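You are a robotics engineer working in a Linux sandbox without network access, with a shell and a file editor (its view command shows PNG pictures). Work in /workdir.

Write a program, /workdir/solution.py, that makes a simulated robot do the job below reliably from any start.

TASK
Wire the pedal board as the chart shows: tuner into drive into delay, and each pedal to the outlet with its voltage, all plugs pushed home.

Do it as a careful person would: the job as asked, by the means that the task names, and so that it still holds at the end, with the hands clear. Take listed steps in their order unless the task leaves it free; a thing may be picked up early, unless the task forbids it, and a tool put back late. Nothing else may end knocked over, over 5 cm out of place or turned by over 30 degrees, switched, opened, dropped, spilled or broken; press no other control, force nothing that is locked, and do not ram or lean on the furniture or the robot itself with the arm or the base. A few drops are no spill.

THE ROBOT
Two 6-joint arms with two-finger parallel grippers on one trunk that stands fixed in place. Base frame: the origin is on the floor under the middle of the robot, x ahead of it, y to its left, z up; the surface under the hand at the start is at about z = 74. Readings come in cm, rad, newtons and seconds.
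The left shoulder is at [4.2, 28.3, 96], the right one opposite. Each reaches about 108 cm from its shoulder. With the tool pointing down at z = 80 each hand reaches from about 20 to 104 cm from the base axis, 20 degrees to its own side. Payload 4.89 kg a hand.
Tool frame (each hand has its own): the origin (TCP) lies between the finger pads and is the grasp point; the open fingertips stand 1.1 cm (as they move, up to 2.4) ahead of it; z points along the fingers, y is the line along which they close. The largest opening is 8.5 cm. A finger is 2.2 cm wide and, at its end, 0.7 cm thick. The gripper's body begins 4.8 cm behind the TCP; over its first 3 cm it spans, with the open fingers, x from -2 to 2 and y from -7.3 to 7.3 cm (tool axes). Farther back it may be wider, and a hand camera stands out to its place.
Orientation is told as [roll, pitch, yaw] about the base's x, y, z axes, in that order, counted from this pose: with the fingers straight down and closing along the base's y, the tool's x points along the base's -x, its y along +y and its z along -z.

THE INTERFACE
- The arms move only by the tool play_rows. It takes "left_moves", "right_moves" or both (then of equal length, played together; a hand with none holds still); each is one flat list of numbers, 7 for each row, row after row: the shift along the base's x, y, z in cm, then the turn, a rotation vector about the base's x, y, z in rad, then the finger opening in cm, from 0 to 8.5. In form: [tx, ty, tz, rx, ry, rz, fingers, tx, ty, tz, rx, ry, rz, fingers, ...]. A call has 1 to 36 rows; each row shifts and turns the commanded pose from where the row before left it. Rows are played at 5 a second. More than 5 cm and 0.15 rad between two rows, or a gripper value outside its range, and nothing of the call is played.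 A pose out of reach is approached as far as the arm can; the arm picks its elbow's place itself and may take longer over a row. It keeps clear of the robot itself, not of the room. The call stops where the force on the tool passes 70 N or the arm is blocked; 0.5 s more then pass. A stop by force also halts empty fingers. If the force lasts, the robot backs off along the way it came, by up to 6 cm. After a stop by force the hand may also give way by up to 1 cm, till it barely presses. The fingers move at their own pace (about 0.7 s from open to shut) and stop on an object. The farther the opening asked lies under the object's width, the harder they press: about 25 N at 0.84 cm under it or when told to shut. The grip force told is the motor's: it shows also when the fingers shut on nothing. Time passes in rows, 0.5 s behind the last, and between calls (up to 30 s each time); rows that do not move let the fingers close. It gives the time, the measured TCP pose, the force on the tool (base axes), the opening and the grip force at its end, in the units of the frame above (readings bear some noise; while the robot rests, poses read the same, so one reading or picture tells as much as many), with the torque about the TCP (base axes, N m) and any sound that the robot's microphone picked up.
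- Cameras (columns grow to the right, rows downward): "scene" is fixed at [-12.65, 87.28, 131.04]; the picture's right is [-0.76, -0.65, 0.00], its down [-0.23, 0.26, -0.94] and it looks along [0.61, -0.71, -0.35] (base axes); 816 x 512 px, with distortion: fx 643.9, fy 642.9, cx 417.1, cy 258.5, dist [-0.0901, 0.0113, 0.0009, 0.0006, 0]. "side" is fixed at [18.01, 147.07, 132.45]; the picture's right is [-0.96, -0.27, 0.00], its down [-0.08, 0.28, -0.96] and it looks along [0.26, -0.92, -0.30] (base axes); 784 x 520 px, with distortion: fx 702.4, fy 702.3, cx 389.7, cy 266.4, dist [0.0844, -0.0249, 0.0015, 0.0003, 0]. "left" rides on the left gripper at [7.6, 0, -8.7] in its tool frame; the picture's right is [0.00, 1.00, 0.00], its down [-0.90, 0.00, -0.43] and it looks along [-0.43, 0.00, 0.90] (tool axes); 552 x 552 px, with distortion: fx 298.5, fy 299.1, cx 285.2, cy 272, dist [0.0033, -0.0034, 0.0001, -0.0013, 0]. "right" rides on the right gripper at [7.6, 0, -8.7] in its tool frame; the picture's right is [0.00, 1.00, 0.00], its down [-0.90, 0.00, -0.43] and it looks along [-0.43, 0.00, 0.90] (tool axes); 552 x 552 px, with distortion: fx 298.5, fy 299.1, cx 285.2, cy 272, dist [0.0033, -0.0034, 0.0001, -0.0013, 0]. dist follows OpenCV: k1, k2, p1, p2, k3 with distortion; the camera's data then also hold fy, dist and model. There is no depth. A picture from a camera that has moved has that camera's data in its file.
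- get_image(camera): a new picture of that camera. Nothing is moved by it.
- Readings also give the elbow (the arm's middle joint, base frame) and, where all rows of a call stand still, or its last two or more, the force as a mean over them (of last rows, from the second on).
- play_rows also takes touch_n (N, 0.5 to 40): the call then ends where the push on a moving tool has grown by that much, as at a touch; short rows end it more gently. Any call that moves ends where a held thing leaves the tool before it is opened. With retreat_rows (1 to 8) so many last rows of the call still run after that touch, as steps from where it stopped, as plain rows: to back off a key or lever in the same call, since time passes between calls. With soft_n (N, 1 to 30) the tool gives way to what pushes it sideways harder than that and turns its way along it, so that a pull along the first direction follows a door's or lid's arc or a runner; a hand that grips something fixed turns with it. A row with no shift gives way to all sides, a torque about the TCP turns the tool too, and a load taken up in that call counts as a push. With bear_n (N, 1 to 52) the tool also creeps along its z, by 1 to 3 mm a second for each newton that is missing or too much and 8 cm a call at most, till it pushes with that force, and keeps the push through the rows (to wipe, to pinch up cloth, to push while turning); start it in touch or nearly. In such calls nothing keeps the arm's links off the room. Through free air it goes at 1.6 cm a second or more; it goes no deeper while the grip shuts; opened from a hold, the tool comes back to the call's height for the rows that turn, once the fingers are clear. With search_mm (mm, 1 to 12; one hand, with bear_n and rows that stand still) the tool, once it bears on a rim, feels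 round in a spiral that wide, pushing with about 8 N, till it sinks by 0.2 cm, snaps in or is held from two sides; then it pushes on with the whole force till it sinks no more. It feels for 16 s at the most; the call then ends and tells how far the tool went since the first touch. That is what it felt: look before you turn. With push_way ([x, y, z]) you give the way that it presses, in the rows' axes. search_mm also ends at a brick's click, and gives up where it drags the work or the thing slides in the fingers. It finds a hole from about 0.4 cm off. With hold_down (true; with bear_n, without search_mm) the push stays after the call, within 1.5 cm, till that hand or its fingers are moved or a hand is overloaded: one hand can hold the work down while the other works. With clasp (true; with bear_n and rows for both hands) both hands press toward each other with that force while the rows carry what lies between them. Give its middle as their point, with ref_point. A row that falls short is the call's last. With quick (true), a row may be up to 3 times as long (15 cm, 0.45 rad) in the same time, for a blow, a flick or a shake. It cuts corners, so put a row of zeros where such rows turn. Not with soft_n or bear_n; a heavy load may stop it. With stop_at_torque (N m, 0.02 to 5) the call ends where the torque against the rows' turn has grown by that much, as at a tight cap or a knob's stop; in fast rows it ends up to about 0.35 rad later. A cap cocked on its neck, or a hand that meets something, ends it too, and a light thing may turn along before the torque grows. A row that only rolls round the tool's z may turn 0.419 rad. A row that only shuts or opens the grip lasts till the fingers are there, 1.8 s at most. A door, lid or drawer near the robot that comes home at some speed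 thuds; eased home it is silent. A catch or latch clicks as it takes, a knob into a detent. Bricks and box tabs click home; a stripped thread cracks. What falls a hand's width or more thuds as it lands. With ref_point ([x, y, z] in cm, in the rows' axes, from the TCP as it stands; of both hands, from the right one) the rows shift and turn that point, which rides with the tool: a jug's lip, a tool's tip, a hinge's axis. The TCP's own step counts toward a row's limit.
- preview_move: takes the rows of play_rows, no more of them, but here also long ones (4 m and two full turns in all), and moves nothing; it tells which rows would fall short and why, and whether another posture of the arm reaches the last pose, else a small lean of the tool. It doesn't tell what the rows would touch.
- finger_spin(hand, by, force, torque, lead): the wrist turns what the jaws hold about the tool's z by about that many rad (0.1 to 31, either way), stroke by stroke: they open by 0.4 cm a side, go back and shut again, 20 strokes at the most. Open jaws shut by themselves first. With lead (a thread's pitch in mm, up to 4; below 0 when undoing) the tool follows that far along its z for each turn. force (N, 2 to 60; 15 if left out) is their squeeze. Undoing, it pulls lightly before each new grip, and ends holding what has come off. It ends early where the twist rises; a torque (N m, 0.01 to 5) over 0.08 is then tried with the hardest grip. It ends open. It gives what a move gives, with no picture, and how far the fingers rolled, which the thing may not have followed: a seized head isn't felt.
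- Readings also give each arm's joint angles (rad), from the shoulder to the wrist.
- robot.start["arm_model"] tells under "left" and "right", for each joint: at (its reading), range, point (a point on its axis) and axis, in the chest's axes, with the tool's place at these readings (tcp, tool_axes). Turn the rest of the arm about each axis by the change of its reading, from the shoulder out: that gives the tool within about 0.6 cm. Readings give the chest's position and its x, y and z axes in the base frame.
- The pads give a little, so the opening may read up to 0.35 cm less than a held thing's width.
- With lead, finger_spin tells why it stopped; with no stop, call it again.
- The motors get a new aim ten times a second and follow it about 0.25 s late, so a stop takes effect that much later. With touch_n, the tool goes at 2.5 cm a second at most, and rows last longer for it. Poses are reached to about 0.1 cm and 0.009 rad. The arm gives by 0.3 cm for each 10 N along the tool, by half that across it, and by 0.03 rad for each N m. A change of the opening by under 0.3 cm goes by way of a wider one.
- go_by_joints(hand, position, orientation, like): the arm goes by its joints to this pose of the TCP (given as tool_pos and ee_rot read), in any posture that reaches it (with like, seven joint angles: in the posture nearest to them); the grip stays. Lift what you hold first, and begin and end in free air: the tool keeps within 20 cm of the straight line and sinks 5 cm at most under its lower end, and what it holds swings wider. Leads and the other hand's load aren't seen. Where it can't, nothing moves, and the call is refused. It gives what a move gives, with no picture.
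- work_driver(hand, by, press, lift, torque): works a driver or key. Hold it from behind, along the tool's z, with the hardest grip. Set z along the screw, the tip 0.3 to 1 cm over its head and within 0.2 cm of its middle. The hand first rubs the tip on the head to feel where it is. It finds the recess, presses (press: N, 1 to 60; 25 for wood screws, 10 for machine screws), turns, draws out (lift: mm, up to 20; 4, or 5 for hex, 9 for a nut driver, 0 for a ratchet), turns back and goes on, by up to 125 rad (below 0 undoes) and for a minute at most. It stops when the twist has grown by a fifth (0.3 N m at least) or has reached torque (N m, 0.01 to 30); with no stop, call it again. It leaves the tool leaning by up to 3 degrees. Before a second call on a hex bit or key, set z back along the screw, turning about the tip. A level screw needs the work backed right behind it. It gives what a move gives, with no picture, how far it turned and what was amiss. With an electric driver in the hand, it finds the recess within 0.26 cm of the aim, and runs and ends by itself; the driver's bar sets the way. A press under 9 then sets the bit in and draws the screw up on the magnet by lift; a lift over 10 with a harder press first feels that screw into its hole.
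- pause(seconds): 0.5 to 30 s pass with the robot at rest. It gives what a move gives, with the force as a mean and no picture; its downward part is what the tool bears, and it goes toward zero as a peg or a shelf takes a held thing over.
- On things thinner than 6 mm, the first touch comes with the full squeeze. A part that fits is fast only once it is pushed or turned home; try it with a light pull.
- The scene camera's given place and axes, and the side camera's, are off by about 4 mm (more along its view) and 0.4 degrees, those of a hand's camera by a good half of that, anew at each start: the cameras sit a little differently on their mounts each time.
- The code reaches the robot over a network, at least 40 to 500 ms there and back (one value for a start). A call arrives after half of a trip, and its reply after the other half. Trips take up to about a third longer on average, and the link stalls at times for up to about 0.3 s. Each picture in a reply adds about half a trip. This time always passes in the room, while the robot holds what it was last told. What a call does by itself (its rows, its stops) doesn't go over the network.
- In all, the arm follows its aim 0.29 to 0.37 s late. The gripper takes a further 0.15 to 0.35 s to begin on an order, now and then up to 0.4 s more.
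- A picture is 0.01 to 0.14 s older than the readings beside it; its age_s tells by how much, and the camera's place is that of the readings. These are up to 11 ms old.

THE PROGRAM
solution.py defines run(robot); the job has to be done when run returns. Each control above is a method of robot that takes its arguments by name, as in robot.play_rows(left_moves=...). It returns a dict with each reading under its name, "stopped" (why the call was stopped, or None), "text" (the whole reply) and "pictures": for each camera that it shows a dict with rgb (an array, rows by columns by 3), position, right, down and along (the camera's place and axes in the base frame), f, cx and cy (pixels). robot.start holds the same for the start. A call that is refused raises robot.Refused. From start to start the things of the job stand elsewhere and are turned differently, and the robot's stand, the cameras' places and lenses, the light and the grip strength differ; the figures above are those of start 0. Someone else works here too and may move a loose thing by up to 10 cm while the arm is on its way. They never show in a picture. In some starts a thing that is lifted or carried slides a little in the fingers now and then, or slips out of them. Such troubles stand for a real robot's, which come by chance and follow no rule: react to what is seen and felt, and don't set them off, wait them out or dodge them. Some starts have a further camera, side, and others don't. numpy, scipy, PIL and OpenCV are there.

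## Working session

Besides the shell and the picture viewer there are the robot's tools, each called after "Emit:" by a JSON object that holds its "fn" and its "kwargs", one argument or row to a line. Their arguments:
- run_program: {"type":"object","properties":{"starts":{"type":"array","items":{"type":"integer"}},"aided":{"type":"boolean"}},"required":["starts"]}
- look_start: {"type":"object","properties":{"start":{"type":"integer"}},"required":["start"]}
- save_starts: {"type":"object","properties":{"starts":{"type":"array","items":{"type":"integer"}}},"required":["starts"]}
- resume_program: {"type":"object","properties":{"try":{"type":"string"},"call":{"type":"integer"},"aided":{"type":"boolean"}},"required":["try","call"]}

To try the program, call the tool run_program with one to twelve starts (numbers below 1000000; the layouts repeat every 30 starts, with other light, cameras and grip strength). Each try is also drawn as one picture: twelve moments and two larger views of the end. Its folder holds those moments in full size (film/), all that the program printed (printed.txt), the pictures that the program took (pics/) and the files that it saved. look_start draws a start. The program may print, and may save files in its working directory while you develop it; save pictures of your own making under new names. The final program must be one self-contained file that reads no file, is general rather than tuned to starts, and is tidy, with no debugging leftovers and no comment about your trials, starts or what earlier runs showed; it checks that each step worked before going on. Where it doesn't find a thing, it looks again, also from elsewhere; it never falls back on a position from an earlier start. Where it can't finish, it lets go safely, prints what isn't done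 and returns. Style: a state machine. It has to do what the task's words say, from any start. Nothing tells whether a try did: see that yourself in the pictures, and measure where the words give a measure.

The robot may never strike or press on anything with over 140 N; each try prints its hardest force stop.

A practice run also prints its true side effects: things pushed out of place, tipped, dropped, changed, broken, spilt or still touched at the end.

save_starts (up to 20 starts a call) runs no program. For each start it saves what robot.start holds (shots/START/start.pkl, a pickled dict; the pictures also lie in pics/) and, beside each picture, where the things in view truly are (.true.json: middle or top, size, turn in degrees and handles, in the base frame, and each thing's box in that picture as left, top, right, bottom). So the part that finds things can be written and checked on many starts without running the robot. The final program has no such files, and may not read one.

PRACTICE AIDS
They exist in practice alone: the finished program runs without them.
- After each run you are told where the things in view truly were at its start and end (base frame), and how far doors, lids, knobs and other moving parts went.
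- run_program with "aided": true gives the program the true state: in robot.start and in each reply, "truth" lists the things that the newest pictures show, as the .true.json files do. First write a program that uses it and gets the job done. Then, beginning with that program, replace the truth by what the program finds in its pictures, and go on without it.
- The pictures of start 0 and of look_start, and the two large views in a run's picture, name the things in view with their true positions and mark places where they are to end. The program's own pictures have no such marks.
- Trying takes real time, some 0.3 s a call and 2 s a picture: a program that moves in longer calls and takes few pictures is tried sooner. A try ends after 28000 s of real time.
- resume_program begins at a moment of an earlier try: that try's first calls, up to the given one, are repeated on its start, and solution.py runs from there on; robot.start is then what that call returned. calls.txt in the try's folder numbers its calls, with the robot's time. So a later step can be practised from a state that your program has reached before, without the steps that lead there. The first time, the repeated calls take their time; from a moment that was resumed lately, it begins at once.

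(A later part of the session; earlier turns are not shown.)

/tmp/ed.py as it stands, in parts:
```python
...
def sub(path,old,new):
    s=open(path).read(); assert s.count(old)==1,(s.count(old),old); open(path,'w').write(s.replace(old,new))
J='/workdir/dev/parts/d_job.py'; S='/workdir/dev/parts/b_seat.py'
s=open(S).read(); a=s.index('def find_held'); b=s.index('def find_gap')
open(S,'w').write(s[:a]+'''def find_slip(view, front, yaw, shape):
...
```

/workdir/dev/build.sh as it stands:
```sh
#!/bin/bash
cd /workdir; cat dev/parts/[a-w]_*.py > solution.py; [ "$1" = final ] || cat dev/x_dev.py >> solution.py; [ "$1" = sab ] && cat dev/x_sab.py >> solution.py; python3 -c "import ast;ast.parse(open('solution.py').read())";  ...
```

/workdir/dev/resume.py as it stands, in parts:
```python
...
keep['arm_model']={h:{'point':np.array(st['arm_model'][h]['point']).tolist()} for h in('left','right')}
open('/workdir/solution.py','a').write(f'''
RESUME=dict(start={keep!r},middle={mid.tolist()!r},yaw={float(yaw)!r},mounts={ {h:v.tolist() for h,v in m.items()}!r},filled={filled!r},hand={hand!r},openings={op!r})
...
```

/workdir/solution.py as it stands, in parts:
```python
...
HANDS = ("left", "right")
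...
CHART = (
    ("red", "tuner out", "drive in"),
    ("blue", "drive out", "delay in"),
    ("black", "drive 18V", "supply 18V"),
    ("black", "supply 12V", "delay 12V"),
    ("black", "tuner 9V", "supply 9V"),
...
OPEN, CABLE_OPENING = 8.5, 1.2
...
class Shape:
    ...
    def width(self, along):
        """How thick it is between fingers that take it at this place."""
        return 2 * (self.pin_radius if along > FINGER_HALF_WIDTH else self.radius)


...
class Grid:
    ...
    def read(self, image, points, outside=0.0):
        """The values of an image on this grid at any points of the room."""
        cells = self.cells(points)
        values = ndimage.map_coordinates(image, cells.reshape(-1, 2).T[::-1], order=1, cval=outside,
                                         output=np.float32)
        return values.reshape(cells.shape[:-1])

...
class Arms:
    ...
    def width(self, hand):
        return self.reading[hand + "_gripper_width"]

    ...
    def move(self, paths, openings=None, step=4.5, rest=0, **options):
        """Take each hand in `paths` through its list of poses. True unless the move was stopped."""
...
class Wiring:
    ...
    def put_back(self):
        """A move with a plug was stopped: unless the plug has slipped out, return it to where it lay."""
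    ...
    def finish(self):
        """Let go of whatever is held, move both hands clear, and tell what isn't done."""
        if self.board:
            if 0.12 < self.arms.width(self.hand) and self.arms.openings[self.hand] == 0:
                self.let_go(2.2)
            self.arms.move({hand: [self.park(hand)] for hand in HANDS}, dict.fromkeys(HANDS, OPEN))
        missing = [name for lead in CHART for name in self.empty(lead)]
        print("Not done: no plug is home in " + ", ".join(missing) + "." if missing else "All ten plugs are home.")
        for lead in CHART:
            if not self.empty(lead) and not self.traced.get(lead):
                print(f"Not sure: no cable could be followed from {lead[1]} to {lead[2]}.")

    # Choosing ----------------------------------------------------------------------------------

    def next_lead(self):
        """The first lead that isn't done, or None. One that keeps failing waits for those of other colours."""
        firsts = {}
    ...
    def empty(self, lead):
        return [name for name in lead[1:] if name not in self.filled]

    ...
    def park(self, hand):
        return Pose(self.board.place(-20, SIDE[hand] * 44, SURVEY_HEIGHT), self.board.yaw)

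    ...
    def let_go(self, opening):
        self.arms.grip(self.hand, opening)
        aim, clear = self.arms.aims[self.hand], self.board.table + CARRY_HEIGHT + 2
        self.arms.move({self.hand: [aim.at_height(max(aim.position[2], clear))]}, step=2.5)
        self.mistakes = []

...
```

View /workdir/dev/m1.png

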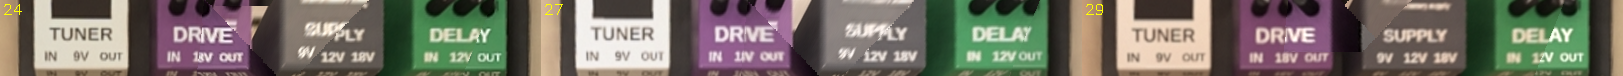

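Emit:
{"fn": "run_program", "kwargs": {
  "starts": [53,40,36,42,51,34,26,52]
}}

```text
start 53: the program ran to its end; ended at 1169 s after 380 calls; force stops 0; side effects: none; picture: runs/028_start53/film.png
truly, at the start (base frame, cm): red patch lead middle [55.8, 5.1, 74.4]; jack plug middle [66.6, 11.8, 74.7], turned -80.0 degrees; jack plug middle [68.3, 2.4, 74.7], turned -80.0 degrees; blue patch lead middle [53.5, -16.3, 74.3]; jack plug middle [63.7, -8.5, 74.7], turned -74.0 degrees; jack plug middle [66.2, -17.8, 74.7], turned -74.0 degrees; power lead middle [63.3, 9.5, 74.2]; power plug middle [72.6, 16.9, 74.6], turned -75.0 degrees; power plug middle [75.1, 7.6, 74.6], turned -75.0 degrees; power lead middle [64.8, -12.2, 74.2]; power plug middle [74.5, -6.1, 74.6], turned -78.0 degrees; power plug middle [76.6, -15.4, 74.6], turned -78.0 degrees; power lead middle [62.1, -31.7, 74.2]; power plug middle [71.8, -24.8, 74.6], turned -79.0 degrees; power plug middle [73.7, -34.2, 74.6], turned -79.0 degrees
truly, at the end (base frame, cm): red patch lead middle [69.0, 4.8, 75.8]; jack plug middle [80.7, 8.0, 77.4], turned -90.0 degrees; jack plug middle [80.7, 1.8, 77.4], turned -90.0 degrees; blue patch lead middle [69.9, -14.3, 75.6]; jack plug middle [80.7, -4.2, 77.4], turned -90.0 degrees; jack plug middle [80.7, -23.8, 77.4], turned -90.0 degrees; power lead middle [70.5, 0.3, 75.8]; power plug middle [80.1, 11.0, 77.4], turned -90.0 degrees; power plug middle [80.1, -11.0, 77.4], turned -90.0 degrees; power lead middle [70.3, -10.7, 76.2]; power plug middle [80.1, -17.0, 77.4], turned 90.0 degrees; power plug middle [80.1, -1.2, 77.4], turned -90.0 degrees; power lead middle [69.5, -20.9, 76.3]; power plug middle [80.1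, -26.8, 77.4], turned 90.0 degrees; power plug middle [80.1, -14.0, 77.4], turned -90.0 degrees
All ten plugs are home.
1169.1 {'put_back': 4, 'pluck': 5, 'set_down': 5, 'tow': 2, 'lay_out': 5, 'unplug': 1}

start 40: the program ran to its end; ended at 929 s after 322 calls; force stops 0; side effects: none; picture: runs/028_start40/film.png
truly, at the start (base frame, cm): red patch lead middle [46.9, 12.0, 74.4]; jack plug middle [56.6, 21.0, 74.7], turned -68.0 degrees; jack plug middle [59.5, 11.2, 74.7], turned -69.0 degrees; blue patch lead middle [41.8, -0.7, 74.1]; jack plug middle [54.3, 1.9, 74.7], turned -100.0 degrees; jack plug middle [52.7, -7.4, 74.7], turned -100.0 degrees; power lead middle [56.3, 23.7, 74.2]; power plug middle [67.3, 28.3, 74.6], turned -91.0 degrees; power plug middle [67.1, 18.7, 74.6], turned -91.0 degrees; power lead middle [52.5, 4.4, 74.2]; power plug middle [64.2, 6.1, 74.6], turned -105.0 degrees; power plug middle [61.7, -3.1, 74.6], turned -105.0 degrees; power lead middle [54.1, -13.3, 74.2]; power plug middle [66.5, -13.6, 74.6], turned -121.0 degrees; power plug middle [61.5, -21.8, 74.6], turned -121.0 degrees
truly, at the end (base frame, cm): red patch lead middle [62.5, 10.8, 75.9]; jack plug middle [70.7, 11.8, 77.4], turned -90.0 degrees; jack plug middle [70.7, 18.0, 77.4], turned -90.0 degrees; blue patch lead middle [59.9, -3.7, 75.7]; jack plug middle [70.7, 5.8, 77.4], turned -90.0 degrees; jack plug middle [70.7, -13.8, 77.4], turned -90.0 degrees; power lead middle [60.6, 10.5, 75.9]; power plug middle [70.1, -1.0, 77.4], turned -90.0 degrees; power plug middle [70.1, 21.0, 77.4], turned 90.0 degrees; power lead middle [59.7, 1.2, 76.0]; power plug middle [70.1, 8.8, 77.4], turned -90.0 degrees; power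 plug middle [70.1, -7.0, 77.4], turned 90.0 degrees; power lead middle [59.6, -10.3, 76.6]; power plug middle [70.1, -16.8, 77.4], turned 90.0 degrees; power plug middle [70.1, -4.0, 77.4], turned -90.0 degrees
All ten plugs are home.
928.6 {'put_back': 5, 'pluck': 3, 'set_down': 3, 'lay_out': 4}

start 36: the program ran to its end; ended at 1735 s after 579 calls; force stops 0; side effects: none; picture: runs/028_start36/film.png
truly, at the start (base frame, cm): red patch lead middle [47.0, -1.0, 74.4]; jack plug middle [59.0, 3.4, 74.7], turned -92.0 degrees; jack plug middle [58.6, -6.2, 74.7], turned -91.0 degrees; blue patch lead middle [46.9, -18.1, 74.5]; jack plug middle [59.7, -17.9, 74.7], turned -111.0 degrees; jack plug middle [56.3, -26.8, 74.7], turned -111.0 degrees; power lead middle [48.1, 22.6, 74.2]; power plug middle [58.5, 28.2, 74.6], turned -85.0 degrees; power plug middle [59.3, 18.7, 74.6], turned -85.0 degrees; power lead middle [48.2, -10.1, 74.2]; power plug middle [57.0, -2.1, 74.6], turned -74.0 degrees; power plug middle [59.9, -11.3, 74.6], turned -72.0 degrees; power lead middle [54.1, -23.2, 74.2]; power plug middle [65.9, -23.0, 74.6], turned -113.0 degrees; power plug middle [62.3, -31.8, 74.6], turned -113.0 degrees
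truly, at the end (base frame, cm): red patch lead middle [59.0, 5.1, 75.8]; jack plug middle [70.7, 8.0, 77.4], turned -90.0 degrees; jack plug middle [70.7, 1.8, 77.4], turned -91.0 degrees; blue patch lead middle [59.9, -13.9, 75.7]; jack plug middle [70.7, -4.2, 77.4], turned -90.0 degrees; jack plug middle [70.7, -23.8, 77.4], turned -90.0 degrees; power lead middle [60.4, -0.4, 76.6]; power plug middle [70.1, -11.0, 77.4], turned 90.0 degrees; power plug middle [70.1, 11.0, 77.4], turned -90.0 degrees; power lead middle [59.8, -9.2, 75.5]; power plug middle [70.1, -1.2, 77.4], turned -90.0 degrees; power plug middle [70.1, -17.0, 77.5], turned -90.0 degrees; power lead middle [59.5, -20.9, 76.5]; power plug middle [70.1, -26.8, 77.4], turned 90.0 degrees; power plug middle [70.1, -14.0, 77.4], turned -90.0 degrees
All ten plugs are home.
1735.3 {'put_back': 6, 'tow': 9, 'pluck': 2, 'set_down': 2, 'lay_out': 7, 'unplug': 3, 'verify': 4, 'press': 2}

start 42: the program ran to its end; ended at 1230 s after 410 calls; force stops 0; side effects: none; picture: runs/028_start42/film.png
truly, at the start (base frame, cm): red patch lead middle [54.3, 18.0, 74.3]; jack plug middle [67.0, 16.9, 74.7], turned -117.0 degrees; jack plug middle [62.7, 8.3, 74.7], turned -117.0 degrees; blue patch lead middle [56.3, -14.0, 74.8]; jack plug middle [68.8, -11.5, 74.7], turned -101.0 degrees; jack plug middle [67.0, -20.8, 74.7], turned -101.0 degrees; power lead middle [61.8, 20.2, 74.7]; power plug middle [67.0, 30.8, 74.6], turned -51.0 degrees; power plug middle [73.0, 23.4, 74.6], turned -51.0 degrees; power lead middle [58.6, -8.4, 74.2]; power plug middle [70.4, -6.7, 74.6], turned -105.0 degrees; power plug middle [67.9, -15.9, 74.6], turned -105.0 degrees; power lead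 middle [47.1, -20.5, 74.0]; power plug middle [59.0, -20.2, 74.6], turned -112.0 degrees; power plug middle [55.4, -29.0, 74.6], turned -112.0 degrees
truly, at the end (base frame, cm): red patch lead middle [64.0, 9.9, 75.8]; jack plug middle [75.7, 13.0, 77.4], turned -90.0 degrees; jack plug middle [75.7, 6.8, 77.4], turned -90.0 degrees; blue patch lead middle [64.9, -8.8, 75.8]; jack plug middle [75.7, 0.8, 77.4], turned -90.0 degrees; jack plug middle [75.7, -18.8, 77.4], turned -90.0 degrees; power lead middle [65.6, 5.6, 76.5]; power plug middle [75.1, -6.0, 77.4], turned -90.0 degrees; power plug middle [75.1, 16.0, 77.4], turned -90.0 degrees; power lead middle [64.8, -4.7, 75.5]; power plug middle [75.1, 3.8, 77.4], turned -90.0 degrees; power plug middle [75.1, -12.0, 77.4], turned -90.0 degrees; power lead middle [64.5, -15.9, 76.4]; power plug middle [75.1, -21.8, 77.4], turned 90.0 degrees; power plug middle [75.1, -9.0, 77.4], turned -90.0 degrees
All ten plugs are home.
1230.2 {'put_back': 6, 'pluck': 4, 'set_down': 5, 'tow': 2, 'regrip': 1, 'lay_out': 6, 'unplug': 1}

start 51: the program ran to its end; ended at 1069 s after 390 calls; force stops 0; side effects: none; picture: runs/028_start51/film.png
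truly, at the start (base frame, cm): red patch lead middle [59.5, 7.0, 74.3]; jack plug middle [69.2, 15.3, 74.7], turned -71.0 degrees; jack plug middle [72.3, 6.2, 74.7], turned -71.0 degrees; blue patch lead middle [53.2, -13.0, 74.3]; jack plug middle [62.1, -3.8, 74.7], turned -66.0 degrees; jack plug middle [66.2, -13.2, 74.7], turned -70.0 degrees; power lead middle [64.5, 26.4, 74.2]; power plug middle [71.5, 36.0, 74.6], turned -60.0 degrees; power plug middle [76.3, 27.7, 74.6], turned -60.0 degrees; power lead middle [64.0, -7.0, 74.2]; power plug middle [73.3, 0.4, 74.6], turned -75.0 degrees; power plug middle [75.8, -8.9, 74.6], turned -75.0 degrees; power lead middle [64.3, -32.7, 74.2]; power plug middle [76.1, -31.3, 74.6], turned -107.0 degrees; power plug middle [73.3, -40.5, 74.6], turned -107.0 degrees
truly, at the end (base frame, cm): red patch lead middle [69.0, 10.0, 75.7]; jack plug middle [80.7, 13.0, 77.4], turned -90.0 degrees; jack plug middle [80.7, 6.8, 77.4], turned -90.0 degrees; blue patch lead middle [69.9, -9.6, 75.7]; jack plug middle [80.7, 0.8, 77.4], turned -90.0 degrees; jack plug middle [80.7, -18.8, 77.4], turned -90.0 degrees; power lead middle [70.4, 4.9, 76.3]; power plug middle [80.1, 16.0, 77.4], turned -90.0 degrees; power plug middle [80.1, -6.0, 77.4], turned -90.0 degrees; power lead middle [69.7, -4.9, 75.9]; power plug middle [80.1, -12.0, 77.4], turned 90.0 degrees; power plug middle [80.1, 3.8, 77.4], turned -90.0 degrees; power lead middle [69.5, -15.8, 76.3]; power plug middle [80.1, -21.8, 77.4], turned 90.0 degrees; power plug middle [80.1, -9.0, 77.4], turned -90.0 degrees
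All ten plugs are home.
1068.9 {'put_back': 5, 'tow': 4, 'pluck': 5, 'set_down': 5, 'lay_out': 4}

start 34: the program ran to its end; ended at 1431 s after 435 calls; force stops 0; side effects: none; picture: runs/028_start34/film.png
truly, at the start (base frame, cm): red patch lead middle [66.5, 4.6, 74.4]; jack plug middle [76.9, 12.0, 74.7], turned -77.0 degrees; jack plug middle [79.2, 2.6, 74.7], turned -77.0 degrees; blue patch lead middle [66.8, -13.8, 74.3]; jack plug middle [78.5, -8.6, 74.7], turned -88.0 degrees; jack plug middle [78.8, -18.2, 74.7], turned -88.0 degrees; power lead middle [56.3, 16.1, 73.7]; power plug middle [61.7, 26.7, 74.6], turned -52.0 degrees; power plug middle [67.7, 19.2, 74.6], turned -52.0 degrees; power lead middle [66.6, 2.5, 74.2]; power plug middle [77.6, 6.8, 74.6], turned -92.0 degrees; power plug middle [77.2, -2.8, 74.6], turned -92.0 degrees; power lead middle [62.7, -32.4, 74.2]; power plug middle [70.6, -23.5, 74.6], turned -66.0 degrees; power plug middle [74.6, -32.2, 74.6], turned -66.0 degrees
truly, at the end (base frame, cm): red patch lead middle [74.0, 14.9, 75.7]; jack plug middle [85.7, 18.0, 77.4], turned -90.0 degrees; jack plug middle [85.7, 11.8, 77.4], turned -90.0 degrees; blue patch lead middle [74.9, -3.8, 75.7]; jack plug middle [85.7, 5.8, 77.4], turned -90.0 degrees; jack plug middle [85.7, -13.8, 77.4], turned -90.0 degrees; power lead middle [74.7, 0.3, 76.3]; power plug middle [85.1, -7.0, 77.4], turned 91.0 degrees; power plug middle [85.1, 8.8, 77.4], turned -91.0 degrees; power lead middle [74.4, -10.0, 76.5]; power plug middle [85.1, -16.8, 77.4], turned -90.0 degrees; power plug middle [85.0, -4.0, 77.3], turned 91.0 degrees; power lead middle [75.4, 10.5, 76.8]; power plug middle [85.0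, -1.0, 77.5], turned -92.0 degrees; power plug middle [85.1, 21.0, 77.4], turned 90.0 degrees
All ten plugs are home.
1431.1 {'put_back': 5, 'tow': 2, 'pluck': 2, 'set_down': 3, 'lay_out': 7, 'unplug': 2, 'verify': 2, 'press': 1}

start 26: the program ran to its end; ended at 1387 s after 484 calls; force stops 0; side effects: none; picture: runs/028_start26/film.png
truly, at the start (base frame, cm): red patch lead middle [51.6, 17.7, 74.4]; jack plug middle [63.2, 23.2, 74.7], turned -86.0 degrees; jack plug middle [63.8, 13.6, 74.7], turned -86.0 degrees; blue patch lead middle [46.7, -1.2, 74.1]; jack plug middle [59.1, 1.8, 74.7], turned -98.0 degrees; jack plug middle [57.8, -7.6, 74.7], turned -98.0 degrees; power lead middle [52.2, 22.7, 74.2]; power plug middle [63.0, 27.7, 74.6], turned -90.0 degrees; power plug middle [63.1, 18.1, 74.6], turned -90.0 degrees; power lead middle [57.7, 0.8, 74.3]; power plug middle [67.1, 3.6, 74.6], turned -80.0 degrees; power plug middle [68.8, -5.9, 74.6], turned -80.0 degrees; power lead middle [60.1, -24.9, 74.2]; power plug middle [71.5, -21.6, 74.6], turned -98.0 degrees; power plug middle [70.2, -31.1, 74.6], turned -98.0 degrees
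truly, at the end (base frame, cm): red patch lead middle [64.3, 16.0, 75.7]; jack plug middle [75.7, 18.0, 77.4], turned -89.0 degrees; jack plug middle [75.7, 11.8, 77.4], turned -90.0 degrees; blue patch lead middle [64.9, -4.3, 75.7]; jack plug middle [75.7, 5.8, 77.4], turned -90.0 degrees; jack plug middle [75.7, -13.8, 77.4], turned -90.0 degrees; power lead middle [65.5, 10.4, 76.3]; power plug middle [75.1, -1.0, 77.4], turned -90.0 degrees; power plug middle [75.1, 21.0, 77.3], turned 91.0 degrees; power lead middle [65.3, -0.2, 75.5]; power plug middle [75.1, -7.0, 77.4], turned 90.0 degrees; power plug middle [75.1, 8.8, 77.4], turned -90.0 degrees; power lead middle [64.5, -10.1, 75.7]; power plug middle [75.1, -4.0, 77.4], turned -90.0 degrees; power plug middle [75.1, -16.8, 77.4], turned -90.0 degrees
All ten plugs are home.
1387.1 {'put_back': 7, 'pluck': 6, 'set_down': 7, 'tow': 2, 'lay_out': 6, 'regrip': 1, 'verify': 4, 'press': 2}

start 52: the program ran to its end; ended at 1122 s after 403 calls; force stops 0; side effects: none; picture: runs/028_start52/film.png
truly, at the start (base frame, cm): red patch lead middle [54.5, 17.7, 74.3]; jack plug middle [67.0, 20.2, 74.7], turned -101.0 degrees; jack plug middle [65.2, 10.8, 74.7], turned -101.0 degrees; blue patch lead middle [58.2, -8.8, 74.4]; jack plug middle [67.2, 1.3, 74.7], turned -71.0 degrees; jack plug middle [70.2, -7.8, 74.7], turned -71.0 degrees; power lead middle [52.7, 33.0, 74.2]; power plug middle [63.8, 37.2, 74.6], turned -93.0 degrees; power plug middle [63.3, 27.6, 74.6], turned -93.0 degrees; power lead middle [54.2, 2.1, 74.2]; power plug middle [65.0, 6.9, 74.6], turned -90.0 degrees; power plug middle [65.0, -2.7, 74.6], turned -90.0 degrees; power lead middle [45.0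, -18.5, 73.6]; power plug middle [54.9, -12.2, 74.6], turned -81.0 degrees; power plug middle [56.4, -21.5, 74.6], turned -81.0 degrees
truly, at the end (base frame, cm): red patch lead middle [64.0, 14.3, 75.7]; jack plug middle [75.7, 18.0, 77.4], turned -90.0 degrees; jack plug middle [75.7, 11.8, 77.4], turned -90.0 degrees; blue patch lead middle [66.0, -3.9, 76.6]; jack plug middle [75.7, -13.8, 77.4], turned -90.0 degrees; jack plug middle [75.7, 5.8, 77.4], turned -90.0 degrees; power lead middle [65.4, 9.9, 76.9]; power plug middle [75.1, 21.0, 77.4], turned -90.0 degrees; power plug middle [75.1, -1.0, 77.4], turned -90.0 degrees; power lead middle [67.8, -11.0, 76.7]; power plug middle [75.1, -16.9, 77.4], turned -88.0 degrees; power plug middle [75.1, -4.0, 77.3], turned -87.0 degrees; power lead middle [64.7, 0.4, 76.2]; power plug middle [75.1, -7.0, 77.4], turned 90.0 degrees; power plug middle [75.1, 8.8, 77.4], turned -90.0 degrees
All ten plugs are home.
1122.0 {'put_back': 5, 'pluck': 4, 'set_down': 7, 'regrip': 3, 'lay_out': 4, 'tow': 1, 'verify': 2, 'press': 1}
```

```bash
cd /workdir && cat > /tmp/e3.py <<'EOF'
exec(open('/tmp/ed.py').read().split("s=open(S)")[0])
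sub(J,'''        """Let go of whatever is held, move both hands clear, and tell what isn't done."""
        if self.board:
            if 0.12 < self.arms.width(self.hand) and self.arms.openings[self.hand] == 0:
                self.let_go(2.2)
            self.arms.move({hand: [self.park(hand)] for hand in HANDS}, dict.fromkeys(HANDS, OPEN))
        missing = [name for lead in CHART for name in self.empty(lead)]
''','''        """Tell what isn't done, put down whatever is held, and move both hands clear."""
        missing = [name for lead in CHART for name in self.empty(lead)]
''')
sub(J,'''                print(f"Not sure: no cable could be followed from {lead[1]} to {lead[2]}.")
''','''                print(f"Not sure: no cable could be followed from {lead[1]} to {lead[2]}.")
        if self.choice and self.arms.openings[self.hand] == 0:
            self.put_back()
        if self.board:
            self.arms.move({hand: [self.park(hand)] for hand in HANDS}, dict.fromkeys(HANDS, OPEN))
''')
EOF
python3 /tmp/e3.py; dev/build.sh final; awk 'length>120' solution.py; python3 - <<'EOF'
import ast,re,collections
src=open('/workdir/solution.py').read(); T=ast.parse(src)
names=collections.Counter(re.findall(r'[A-Za-z_]\w*',re.sub(r'""".*?"""|#[^\n]*','',src,flags=re.S)))
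print('used once:',[n for n,c in names.items() if c==1 and (n.isupper() or any(isinstance(x,(ast.FunctionDef,ast.ClassDef)) and x.name==n for x in ast.walk(T)))])
for f in ast.walk(T):
    if isinstance(f,ast.FunctionDef):
        st={n.id for n in ast.walk(f) if isinstance(n,ast.Name) and isinstance(n.ctx,ast.Store)}|{a.arg for a in f.args.args}
        ld={n.id for n in ast.walk(f) if isinstance(n,ast.Name) and isinstance(n.ctx,ast.Load)}
        if st-ld-{'_','self'}: print(f.name,st-ld)
at=collections.Counter((n.attr,type(n.ctx).__name__) for n in ast.walk(T) if isinstance(n,ast.Attribute))
print([a for a,c in at if c=='Store' and (a,'Load') not in at])
EOF
grep -n "open(\|pickle\|truth\|Spy\|import " solution.py; n=$(grep -n '^# The job' solution.py | cut -d: -f1); sed -n "$n,+420p" solution.py
```

```text
1611 solution.py
used once: ['INTER_CUBIC', 'INTER_NEAREST', 'COLOR_RGB2GRAY', 'TM_CCOEFF_NORMED', 'MORPH_ELLIPSE', 'MORPH_CLOSE', 'CC_STAT_AREA', 'DIST_L2', 'INTER_LINEAR', 'A']
[]
8:from collections import Counter
9:from dataclasses import dataclass
11:import cv2
12:import numpy as np
13:from scipy import ndimage, optimize, spatial
14:from scipy.spatial.transform import Rotation
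1237:        self.choice = self.reopen(socket)
1294:                self.choice = self.reopen(socket)
1340:    def reopen(self, socket):
# The job
# ---------------------------------------------------------------------------------------------

SURVEY_HEIGHT, INSPECT_HEIGHT, CARRY_HEIGHT = 28.0, 13.0, 8.0     # of the TCP, over the table
LEASH = 27.0              # the farthest that a loose plug is taken from its lead's seated end
SNAG_FORCE = 7.0          # a pull that ends a move with a plug in the fingers
HOLDING_FORCE = 2.5       # a pull that a plug withstands once it is in its socket
SLIP = 0.35               # a plug that sits farther off its place in the fingers is gripped anew
AIM_OFFSETS = (0.0, 0.0, 0.25, -0.25)       # how much higher the tip is aimed with each new grip
# Laying a hanging power lead down: the hand's distance from the other plug's place, its height and its pitch.
LAYING = ((-6, 51, -0.8), (-6, 43, -0.8), (8, 38, -0.6), (20, 28, -0.4), (32.5, CARRY_HEIGHT, 0.0))
OVERHANG = 3.0            # how far behind the hand that other plug hangs
SCATTER = np.arange(-9.0, 8)                # how far beyond its place that other plug may come down
PARTS_OF_A_SLIDE = np.linspace(0.125, 1, 8)
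MAX_TRIES, MAX_TOWS, MAX_PRESSES, MAX_RELAYS, MAX_REWIRINGS = 24, 4, 2, 2, 2
SUSPECT_GAP = 0.04        # a plug that seems to stand out by more is pressed once more
HOME_GAP = 0.1            # a pressed plug that stands out by less is home
# Where the sockets are looked for from: the hand, its distance from them, and its height.
SOCKET_LOOKOUTS = (("left", 9, 12), ("right", 9, 12), ("left", 6, 12), ("right", 13, 13))
# Where the table is surveyed from: ahead of the sockets, outward of the lead, and higher than usual.
LOOKOUTS = ((-15, 0, 0), (-15, 18, 0), (-21, -4, 5), (-15, -18, 0), (-10, 34, 2), (-10, -34, 2), (-9, 8, -3))


@dataclass
class Choice:
    """The plug to handle next and its socket. `sure` is 1 or more where no other look is needed;
    `offset` is how far to the side of its sockets a wholly loose lead lies; `pinch` is where
    along a hemmed-in plug the fingers have room."""
    plug: Plug
    socket: str
    sure: float = 1.0
    table: Table = None
    cable: np.ndarray = None
    partner: Plug = None
    offset: float = 0.0
    pinch: float = None

    @property
    def merit(self):
        return min(self.sure, 1.0) - self.offset / 15


def has_width(opening, width):
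    """Whether fingers that have stopped at this opening hold a thing of this width, and nothing else."""
    return -0.2 < opening - width < 0.14


class Wiring:
    """The state machine: every state does one step, checks it, and returns the next state.

    Once:           find_board -> find_sockets -> measure_sockets
    For each plug:  choose -> inspect -> grasp -> lay_out (a loose power lead) -> carry -> insert -> release
    For each lead:  trace
    If need be:     pluck, tow (a hemmed-in plug), put_back (a snag), unplug (a tangle, a mix-up),
                    regrip, set_down (a poor grip), verify, press (no snap)
    At the end:     check -> finish
    """

    def __init__(self, robot):
        self.arms = Arms(robot)
        self.board = None
        self.hand = "left"
        self.socket_lookouts = iter(SOCKET_LOOKOUTS)
        self.filled = {}          # socket: the colour of the plug that is home in it
        self.traced = {}          # lead: whether it was found to join its two sockets
        # How often each remedy was used: for each lead, and for each socket.
        self.tries, self.relays, self.rewirings = (Counter() for _ in range(3))
        self.plucks, self.tows, self.regrips, self.presses, self.rechecks = (Counter() for _ in range(5))
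        self.tugged = set()       # sockets whose cable may have been pulled
        self.centres = {}         # lead: where along the board it was last seen
        self.expected = {}        # lead: how its second plug was left lying
        self.mistakes = []        # places where a closer look showed no plug
        self.lead = self.survey = self.choice = None
        self.drop = None          # how far the held plug's axis is under the TCP
        self.slip = 0.0           # how far it sits ahead of its usual place in the fingers
        self.fast = False         # whether the plug last pressed was held by its socket

    def run(self):
        state = self.find_board
        while state:
            try:
                state = state()
            except self.arms.robot.Refused as refusal:
                print(f"A move was refused in {state.__name__}: {refusal}")
                state = None if state == self.finish else self.finish

    # States: finding the board -----------------------------------------------------------------

    def find_board(self):
        """Look down with both hands for the coloured pedals."""
        for ahead, across, height in ((60, 20, 30), (50, 16, 38), (68, 30, 34)):
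            self.arms.move({hand: [Pose(np.array([ahead, SIDE[hand] * across, TABLE_GUESS + height]))]
                            for hand in HANDS}, dict.fromkeys(HANDS, OPEN))
            self.board = spot_board([self.arms.look(hand) for hand in HANDS])
            if self.board:
                return self.find_sockets
        print("The pedal board was not found.")
        return self.finish

    def find_sockets(self):
        """Look at the pedals' faces for the row of sockets."""
        for hand, distance, height in self.socket_lookouts:
            self.bring(hand, Pose(self.board.place(-distance, SIDE[hand] * 13, height), self.board.yaw, -0.7))
            board = match_sockets(self.arms.look(hand), self.board)
            if board:
                self.board = board
                return self.measure_sockets
        print("The sockets were not found.")
        return self.finish

    def measure_sockets(self):
        """View the sockets from several sides, to place them and the hand cameras exactly."""
        shots, given = [], self.arms.mounts
        for across in (13, 9):
            for hand in sorted(HANDS, key=lambda hand: hand != self.hand):
                for distance, height, yaw, pitch in ((9, 12, 0, -0.7), (1, 10.5, 0.8, -0.4), (1, 10.5, -0.8, -0.4),
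                                                     (1, 10.5, 0, 0)):
                    yaw += self.board.yaw
                    position = self.board.place(0, SIDE[hand] * across, height) - distance * heading(yaw)
                    self.bring(hand, Pose(position, yaw, pitch))
                    shots.append((hand, self.arms.look(hand)))
            board, mounts, good = calibrate(shots, self.board, given)
            if min(good.values()) >= 3:
                self.board, self.arms.mounts = board, mounts
                return self.choose
        return self.find_sockets

    # States: one plug --------------------------------------------------------------------------

    def choose(self):
        """Survey the table for the next plug."""
        self.lead = self.next_lead()
        if self.lead is None or self.arms.popped:
            return self.check
        if not self.empty(self.lead):
            return self.trace
        self.tries[self.lead] += 1
        if self.lead[0] == "black" and self.seated() and self.tows[self.empty(self.lead)[0]] >= MAX_TOWS:
            return self.unplug
        self.choice = self.search(thorough=self.tries[self.lead] % 3 == 0)
        if self.may_lay_anew() and self.choice.sure < 1:
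            return self.unplug
        if self.choice:
            return self.inspect if self.choice.plug.score else self.tow
        print(f"No plug was found for {' and '.join(self.empty(self.lead))}.")
        self.tries[self.lead] += MAX_TRIES // 3
        self.mistakes = []
        return self.choose

    def inspect(self):
        """Look at the chosen plug from close by: is it there, and does it lie free?"""
        plug, socket = self.choice.plug, self.choice.socket
        yaw = plug.yaw if abs(plug.yaw) < WRIST_TURN else wrap(plug.yaw + np.pi)
        close = self.look_closely(self.best_hand(plug, socket), [*plug.at(plug.shape.grip + 2)[:2], yaw])
        mark = plug.at(plug.shape.mark)
        near = [seen for seen in close.loose[plug.colour] if np.linalg.norm(seen.at(plug.shape.mark) - mark) < 2.5]
        seen = min(near, key=lambda seen: plug.distance(seen.at(plug.shape.mark)) - 4 * seen.score, default=None)
        if seen is None:
            self.mistakes.append(mark)
            return self.choose
        if seen.score > 0.75 and close.is_free(seen):
            self.choice.plug = seen
            return self.grasp
        if seen.score > 0.75 and seen.shape is JACK and self.plucks[socket] <= self.tows[socket] + 1:
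            self.choice.pinch = close.pinch(seen)
            if self.choice.pinch is not None:
                self.choice.plug = seen
                return self.pluck
        if seen.score > 0.68 and self.tows[socket] >= MAX_TOWS and close.can_grip(seen):
            self.tows[socket] -= 2
            self.choice.plug = seen
            return self.grasp
        return self.unplug if self.may_lay_anew() else self.tow

    def pluck(self):
        """Pick a hemmed-in jack up where there is room, with the fingertips just above the thin cables."""
        plug, along = self.choice.plug, self.choice.pinch
        self.plucks[self.choice.socket] += 1
        self.slip, width = plug.shape.grip - along, plug.shape.width(along)
        if self.lower(plug.grip(along), width + PLAY, 2 * BARREL.cable_radius) and self.shut_on(width):
            return self.set_down
        self.let_go(width + PLAY)
        return self.choose

    def tow(self):
        """Take a hemmed-in plug by its cable and slide it to a free place; the farther, the more often this failed."""
        survey, plug, cable = self.choice.table, self.choice.plug, self.choice.cable[:int(22 / TRACE_STEP)]
        self.tows[self.choice.socket] += 1
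        hold = self.find_hold(plug, cable)
        if hold is None:
            return self.choose
        room, moves = survey.room(plug, cable), self.slides(survey, hold)
        strain = self.strain(hold + moves, plug.shape.cable - 5 - TRACE_STEP * nearest(cable, hold))
        moves = moves[strain <= strain[~moves.any(axis=1)]]
        spots = [self.spot_merit(survey, room, plug.shape, grips) - self.strain(grips, LEASH)
                 for grips in plug.towed(hold, moves)]
        ploughed = sum(np.minimum(survey.clearance(room, hold + part * moves, 0.4), 0) for part in PARTS_OF_A_SLIDE)
        cost = max(0.16 - 0.06 * self.tows[self.choice.socket], -0.1)
        merit = (np.min(spots, axis=0) + 6 * ploughed
                 - cost * np.linalg.norm(moves[:, :2], axis=1) - 1.5 * np.abs(moves[:, 2]))
        self.drag(hold, hold + moves[np.argmax(merit)])
        return self.choose

    def grasp(self):
        """Close the fingers on the plug's body; their opening tells whether they have it."""
        plug = self.choice.plug
        if self.lower(plug.grip(), plug.shape.opening, 0.12) and self.shut_on(2 * plug.shape.radius):
            self.slip, self.drop = 0.0, self.arms.position(self.hand)[2] - plug.front[2]
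            return self.lay_out if plug.shape is BARREL and not self.seated() else self.carry
        self.let_go(plug.shape.opening)
        return self.choose

    def lay_out(self):
        """Lift a lead by the held plug until it hangs clear, and lay it straight over the other cables."""
        choice, start = self.choice, self.arms.aims[self.hand].at_height(self.board.table + CARRY_HEIGHT)
        _, choice.socket, landing, laying = max(map(self.plan_laying, self.lead[1:]), key=lambda plan: plan[0])
        choice.partner = landing
        ahead, across = self.board.local(start.position)
        top = Pose(self.board.place(np.clip(ahead, -18, -12), across, LAYING[0][1]), self.board.yaw, LAYING[0][2])
        if not self.convey([start, top, *laying]):
            return self.put_back
        for socket in self.lead[1:]:
            self.tows[socket] = 0
        return self.carry

    def carry(self):
        """Bring the plug in line with its socket, and see how it sits in the fingers."""
        arms, hand, shape = self.arms, self.hand, self.choice.plug.shape
        path = [arms.aims[hand].at_height(self.board.table + CARRY_HEIGHT)]
        ahead, across = self.board.local(path[0].position)
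        if ahead > -6 and abs(across) > PLATE_HALF_WIDTH - 2:
            path.append(path[0].shifted((-9 - ahead) * heading(self.board.yaw)))
        ready = self.reach(hand, self.choice.socket) > 0.7
        if ready:
            back = 10.5 if shape is BARREL else 14.5
            path.append(Pose(self.board.place(-back, SOCKETS[self.choice.socket], CARRY_HEIGHT), self.board.yaw))
        if not self.convey(path):
            return self.put_back
        if not (ready and self.holds_plug()):
            return self.set_down
        front = arms.position(hand) - shape.grip * heading(self.board.yaw) - self.drop * UP
        slip, skew = find_slip(arms.look(hand), front, self.board.yaw, shape)
        self.slip = np.clip(slip, -0.5, 0.5)
        return self.insert if max(abs(slip), skew) < SLIP * (1 + self.regrips[self.choice.socket]) else self.regrip

    def insert(self):
        """Feel for the hole with the tip, then push the plug home."""
        arms, hand, socket = self.arms, self.hand, self.choice.socket
        arms.snapped, self.presses[socket] = False, 0
        self.traced.pop(self.lead, None)
        self.drop += AIM_OFFSETS[self.regrips[socket] % len(AIM_OFFSETS)]
        before = self.at_socket(-1.3)
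        if arms.move({hand: [before.at_height(self.board.table + CARRY_HEIGHT), before]}, step=2.0):
            arms.move({hand: [self.at_socket(0.5)]}, step=0.4, rest=2)
            if self.holds_plug() and self.push() < self.choice.plug.shape.entry_force:
                self.push_home()
                if arms.snapped or self.resists_pull():
                    return self.release
        self.withdraw()
        return self.regrip

    def release(self):
        """Let go of the plug in its socket; it is home if it snapped in."""
        self.ease(0.1)
        self.let_go(self.choice.plug.shape.opening + 0.1)
        if not self.arms.snapped:
            return self.verify
        self.count_as_home()
        return self.choose

    def trace(self):
        """Follow a lead from socket to socket, unless there is no other that it could be mixed up with."""
        lead = self.lead
        others = [other for other in CHART if other != lead and other[0] == lead[0] and not self.traced.get(other)]
        surveys = (self.look_over(ahead, self.middle() + aside, higher)
                   for ahead, aside, higher in LOOKOUTS if abs(aside) < 10)
        self.traced[lead] = not others or any(survey.joins(*lead[1:]) for survey in surveys)
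        if self.traced[lead] or self.rewirings[lead] >= MAX_REWIRINGS:
            return self.choose
        self.rewirings[lead] += 1
        return self.unplug

    def verify(self):
        """Look at a plug that gave no snap. It is home once it was pressed and shows no gap."""
        plug, socket = self.choice.plug, self.choice.socket
        gap = self.gaps([socket], HOME_GAP)[socket]
        if self.presses[socket] and (self.fast if gap is None else gap < HOME_GAP):
            self.count_as_home()
            return self.choose
        if self.presses[socket] > (0 if gap is None else MAX_PRESSES):
            return self.choose
        plug.front = self.board.socket(socket) - max(gap or 0.0, 0.0) * heading(self.board.yaw)
        plug.yaw = self.board.yaw
        return self.press

    def press(self):
        """Grip a plug anew in its socket and push it home; take it out if it is loose or won't go home."""
        socket = self.choice.socket
        self.presses[socket] += 1
        self.fast = self.grip_in_socket() and self.presses[socket] <= MAX_PRESSES and self.resists_pull()
        if self.fast:
            self.push_home()
        elif self.holds_plug():
            self.withdraw()
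            return self.regrip
        return self.release

    def unplug(self):
        """Take a power plug out again, to lay its lead out anew. Of two that are mixed up, the first is set down."""
        socket = self.seated()
        self.choice = self.reopen(socket)
        self.relays[self.lead] += not self.seated()
        for name in self.lead[1:]:
            self.presses[name], self.tows[name] = 0, MAX_TOWS if self.seated() else 0
        if not (self.grip_in_socket() and self.holds_plug()):
            return self.release
        self.withdraw()
        return self.set_down if self.seated() else self.lay_out

    def put_back(self):
        """A move with a plug was stopped: unless the plug has slipped out, return it to where it lay."""
        plug = self.choice.plug
        if self.arms.grip(self.hand, 0) > 0.12:
            self.tows[self.choice.socket] = MAX_TOWS
            ahead, across = self.board.local(plug.grip())
            self.lay_down([*self.board.place(min(ahead, -8), across, 0)[:2], plug.yaw])
        self.let_go(plug.shape.opening + 0.4)
        return self.choose

    def regrip(self):
        """The plug sits askew in the fingers or didn't go in: it is to be tried again with a new grip."""
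        self.regrips[self.choice.socket] += 1
        return self.set_down

    def set_down(self):
        """Lay the held plug on a free place in front of its socket, to be gripped anew."""
        table, plug, socket = self.choice.table, self.choice.plug, self.choice.socket
        spots = lattice(np.arange(-22.0, -7), SOCKETS[socket] + np.arange(-24.0, 25), [0.0])
        places = self.board.place(spots[:, :1], spots[:, 1:2], 0.0)
        grips = np.column_stack([places[:, :2], np.full(len(places), self.board.yaw)])
        inserter = max(HANDS, key=lambda hand: self.reach(hand, socket))
        room = table.room(plug, table.cable(plug, 15))
        landings = grips + self.slip * heading(self.board.yaw)
        merit = (self.spot_merit(table, room, plug.shape, landings) - self.strain(landings, LEASH)
                 - 0.08 * np.hypot(spots[:, 0] + 11, spots[:, 1] - SOCKETS[socket])
                 - [9 * (self.arms.slack(inserter, self.over(grip, CARRY_HEIGHT)) < 2) for grip in grips])
        grip = grips[np.argmax(merit)]
        if not (self.convey([self.arms.aims[self.hand].at_height(self.board.table + CARRY_HEIGHT)])
                and self.lay_down(grip)):
            return self.put_back
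        self.let_go(plug.shape.opening + 0.4)
        self.centres[self.lead] = (SOCKETS[socket] + self.board.local(grip)[1]) / 2
        return self.choose

    # States: the end ---------------------------------------------------------------------------

    def check(self):
        """Look at all seated plugs once more, and go back to any that may be out or not home."""
        self.arms.popped = False
        gaps = self.gaps(self.filled, np.inf)
        for socket in sorted(gaps, key=lambda socket: gaps[socket] is not None):
            suspect = gaps[socket] is None or gaps[socket] > SUSPECT_GAP or socket in self.tugged
            if suspect and self.rechecks[socket] < MAX_PRESSES:
                self.rechecks[socket] += 1
                self.tugged.discard(socket)
                self.presses[socket] = 0
                self.lead = next(lead for lead in CHART if socket in lead)
                self.choice = self.reopen(socket)
                return self.verify
        return self.choose if self.next_lead() else self.finish

    def finish(self):
        """Tell what isn't done, put down whatever is held, and move both hands clear."""
        missing = [name for lead in CHART for name in self.empty(lead)]
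        print("Not done: no plug is home in " + ", ".join(missing) + "." if missing else "All ten plugs are home.")
        for lead in CHART:
            if not self.empty(lead) and not self.traced.get(lead):
                print(f"Not sure: no cable could be followed from {lead[1]} to {lead[2]}.")
        if self.choice and self.arms.openings[self.hand] == 0:
            self.put_back()
        if self.board:
            self.arms.move({hand: [self.park(hand)] for hand in HANDS}, dict.fromkeys(HANDS, OPEN))

    # Choosing ----------------------------------------------------------------------------------

    def next_lead(self):
        """The first lead that isn't done, or None. One that keeps failing waits for those of other colours."""
        firsts = {}
        for lead in CHART:
            if self.empty(lead) or lead not in self.traced:
                firsts.setdefault(lead[0], lead)
        return min((lead for lead in firsts.values() if self.tries[lead] < MAX_TRIES or not self.empty(lead)),
                   key=lambda lead: self.tries[lead] > MAX_TRIES // 2, default=None)

    def empty(self, lead):
        return [name for name in lead[1:] if name not in self.filled]

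    def seated(self):
        """The socket of the present lead that holds its plug, if any."""
        return next((name for name in self.lead[1:] if name in self.filled), None)

    def may_lay_anew(self):
        """Whether the present lead is a power lead with one plug in that wasn't laid out too often already."""
        return self.lead[0] == "black" and self.seated() and self.relays[self.lead] < MAX_RELAYS

    def count_as_home(self):
        """Note that the chosen plug is home, and where its lead is to be looked for."""
        socket, partner = self.choice.socket, self.choice.partner
        self.filled[socket], self.expected[self.lead] = self.choice.plug.colour, partner
        if partner:
            self.centres[self.lead] = (SOCKETS[socket] + self.board.local(partner.front)[1]) / 2
        print(f"{socket}: home")

    def reopen(self, socket):
        """No longer count the plug in a socket as home, and choose it."""
        plug = Plug(self.filled.pop(socket), self.board.socket(socket), self.board.yaw)
        return Choice(plug, socket, table=self.survey)

    def middle(self):
        """The place along the board between the present lead's sockets."""
        return np.mean([SOCKETS[name] for name in self.lead[1:]])
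```

```bash
cd /workdir && grep -n "spatial\|optimize\.\|ndimage\." solution.py | cut -c1-90; sed -i 's/^from scipy import ndimage, optimize, spatial$/from scipy import ndimage, optimize/' dev/parts/a_base.py; cat > dev/x_sab.py <<'EOF'
def sabotage(W,robot):
    def insert(): raise robot.Refused('test')
    W.insert=insert
EOF
dev/build.sh sab; cp dev/x_sab_drops.py dev/x_sab.py
```

```text
13:from scipy import ndimage, optimize, spatial
14:from scipy.spatial.transform import Rotation
225:        values = ndimage.map_coordinates(image, cells.reshape(-1, 2).T[::-1], order=1,
368:        values = optimize.least_squares(residuals, values, loss="soft_l1", x_scale=spr
539:        bare = ndimage.maximum_filter(evidence, int(0.35 / self.grid.step) * 2 + 1) < 
727:        usable = (clearance > -0.2) & (self.grid.read(ndimage.maximum_filter(self.shad
1653 solution.py
```

Emit:
{"fn": "run_program", "kwargs": {
  "starts": [0]
}}

```text
start 0: the program ran to its end; ended at 66 s after 37 calls; force stops 0; side effects: none; picture: runs/029_start0/film.png
truly, at the start (base frame, cm): red patch lead middle [49.1, 3.3, 74.3]; jack plug middle [59.0, 11.4, 74.7], turned -73.0 degrees; jack plug middle [61.9, 2.2, 74.7], turned -73.0 degrees; blue patch lead middle [47.7, -23.5, 74.3]; jack plug middle [59.8, -19.3, 74.7], turned -92.0 degrees; jack plug middle [59.3, -28.9, 74.7], turned -92.0 degrees; power lead middle [56.1, 24.9, 74.2]; power plug middle [65.8, 31.8, 74.6], turned -78.0 degrees; power plug middle [67.7, 22.4, 74.6], turned -78.0 degrees; power lead middle [52.3, -9.5, 74.2]; power plug middle [62.6, -3.5, 74.6], turned -84.0 degrees; power plug middle [63.6, -13.1, 74.6], turned -84.0 degrees; power lead middle [50.8, -44.8, 74.2]; power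 plug middle [56.4, -34.3, 74.6], turned -52.0 degrees; power plug middle [62.3, -41.9, 74.6], turned -52.0 degrees; wiring chart middle [98.2, 3.5, 87.3], turned -92.0 degrees
truly, at the end (base frame, cm): red patch lead middle [49.1, 3.4, 74.3]; jack plug middle [59.0, 11.4, 74.7], turned -75.0 degrees; jack plug middle [61.9, 2.1, 74.7], turned -73.0 degrees; blue patch lead middle [47.7, -23.5, 74.3]; jack plug middle [59.8, -19.3, 74.7], turned -92.0 degrees; jack plug middle [59.3, -28.9, 74.7], turned -92.0 degrees; power lead middle [56.1, 24.9, 74.2]; power plug middle [65.8, 31.8, 74.6], turned -78.0 degrees; power plug middle [67.7, 22.4, 74.6], turned -78.0 degrees; power lead middle [52.3, -9.5, 74.2]; power plug middle [62.6, -3.5, 74.6], turned -84.0 degrees; power plug middle [63.6, -13.1, 74.6], turned -84.0 degrees; power lead middle [50.8, -44.8, 74.2]; power plug middle [56.4, -34.3, 74.6], turned -52.0 degrees; power plug middle [62.3, -41.9, 74.6], turned -52.0 degrees
A move was refused in insert: test
Not done: no plug is home in tuner out, drive in, drive out, delay in, drive 18V, supply 18V, supply 12V, delay 12V, tuner 9V, supply 9V.
65.9 {'put_back': 1}
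```

```bash
cd /workdir && dev/build.sh final && cp solution.py dev/final_v5.py && rm -rf dev/parts_v5 && cp -r dev/parts dev/parts_v5 && python3 -c "import solution" && tail -4 solution.py && md5sum solution.py
```

```text
1611 solution.py


def run(robot):
    Wiring(robot).run()
b2a90094c7e91a0cd73d487f6fdb4ac2  solution.py
```

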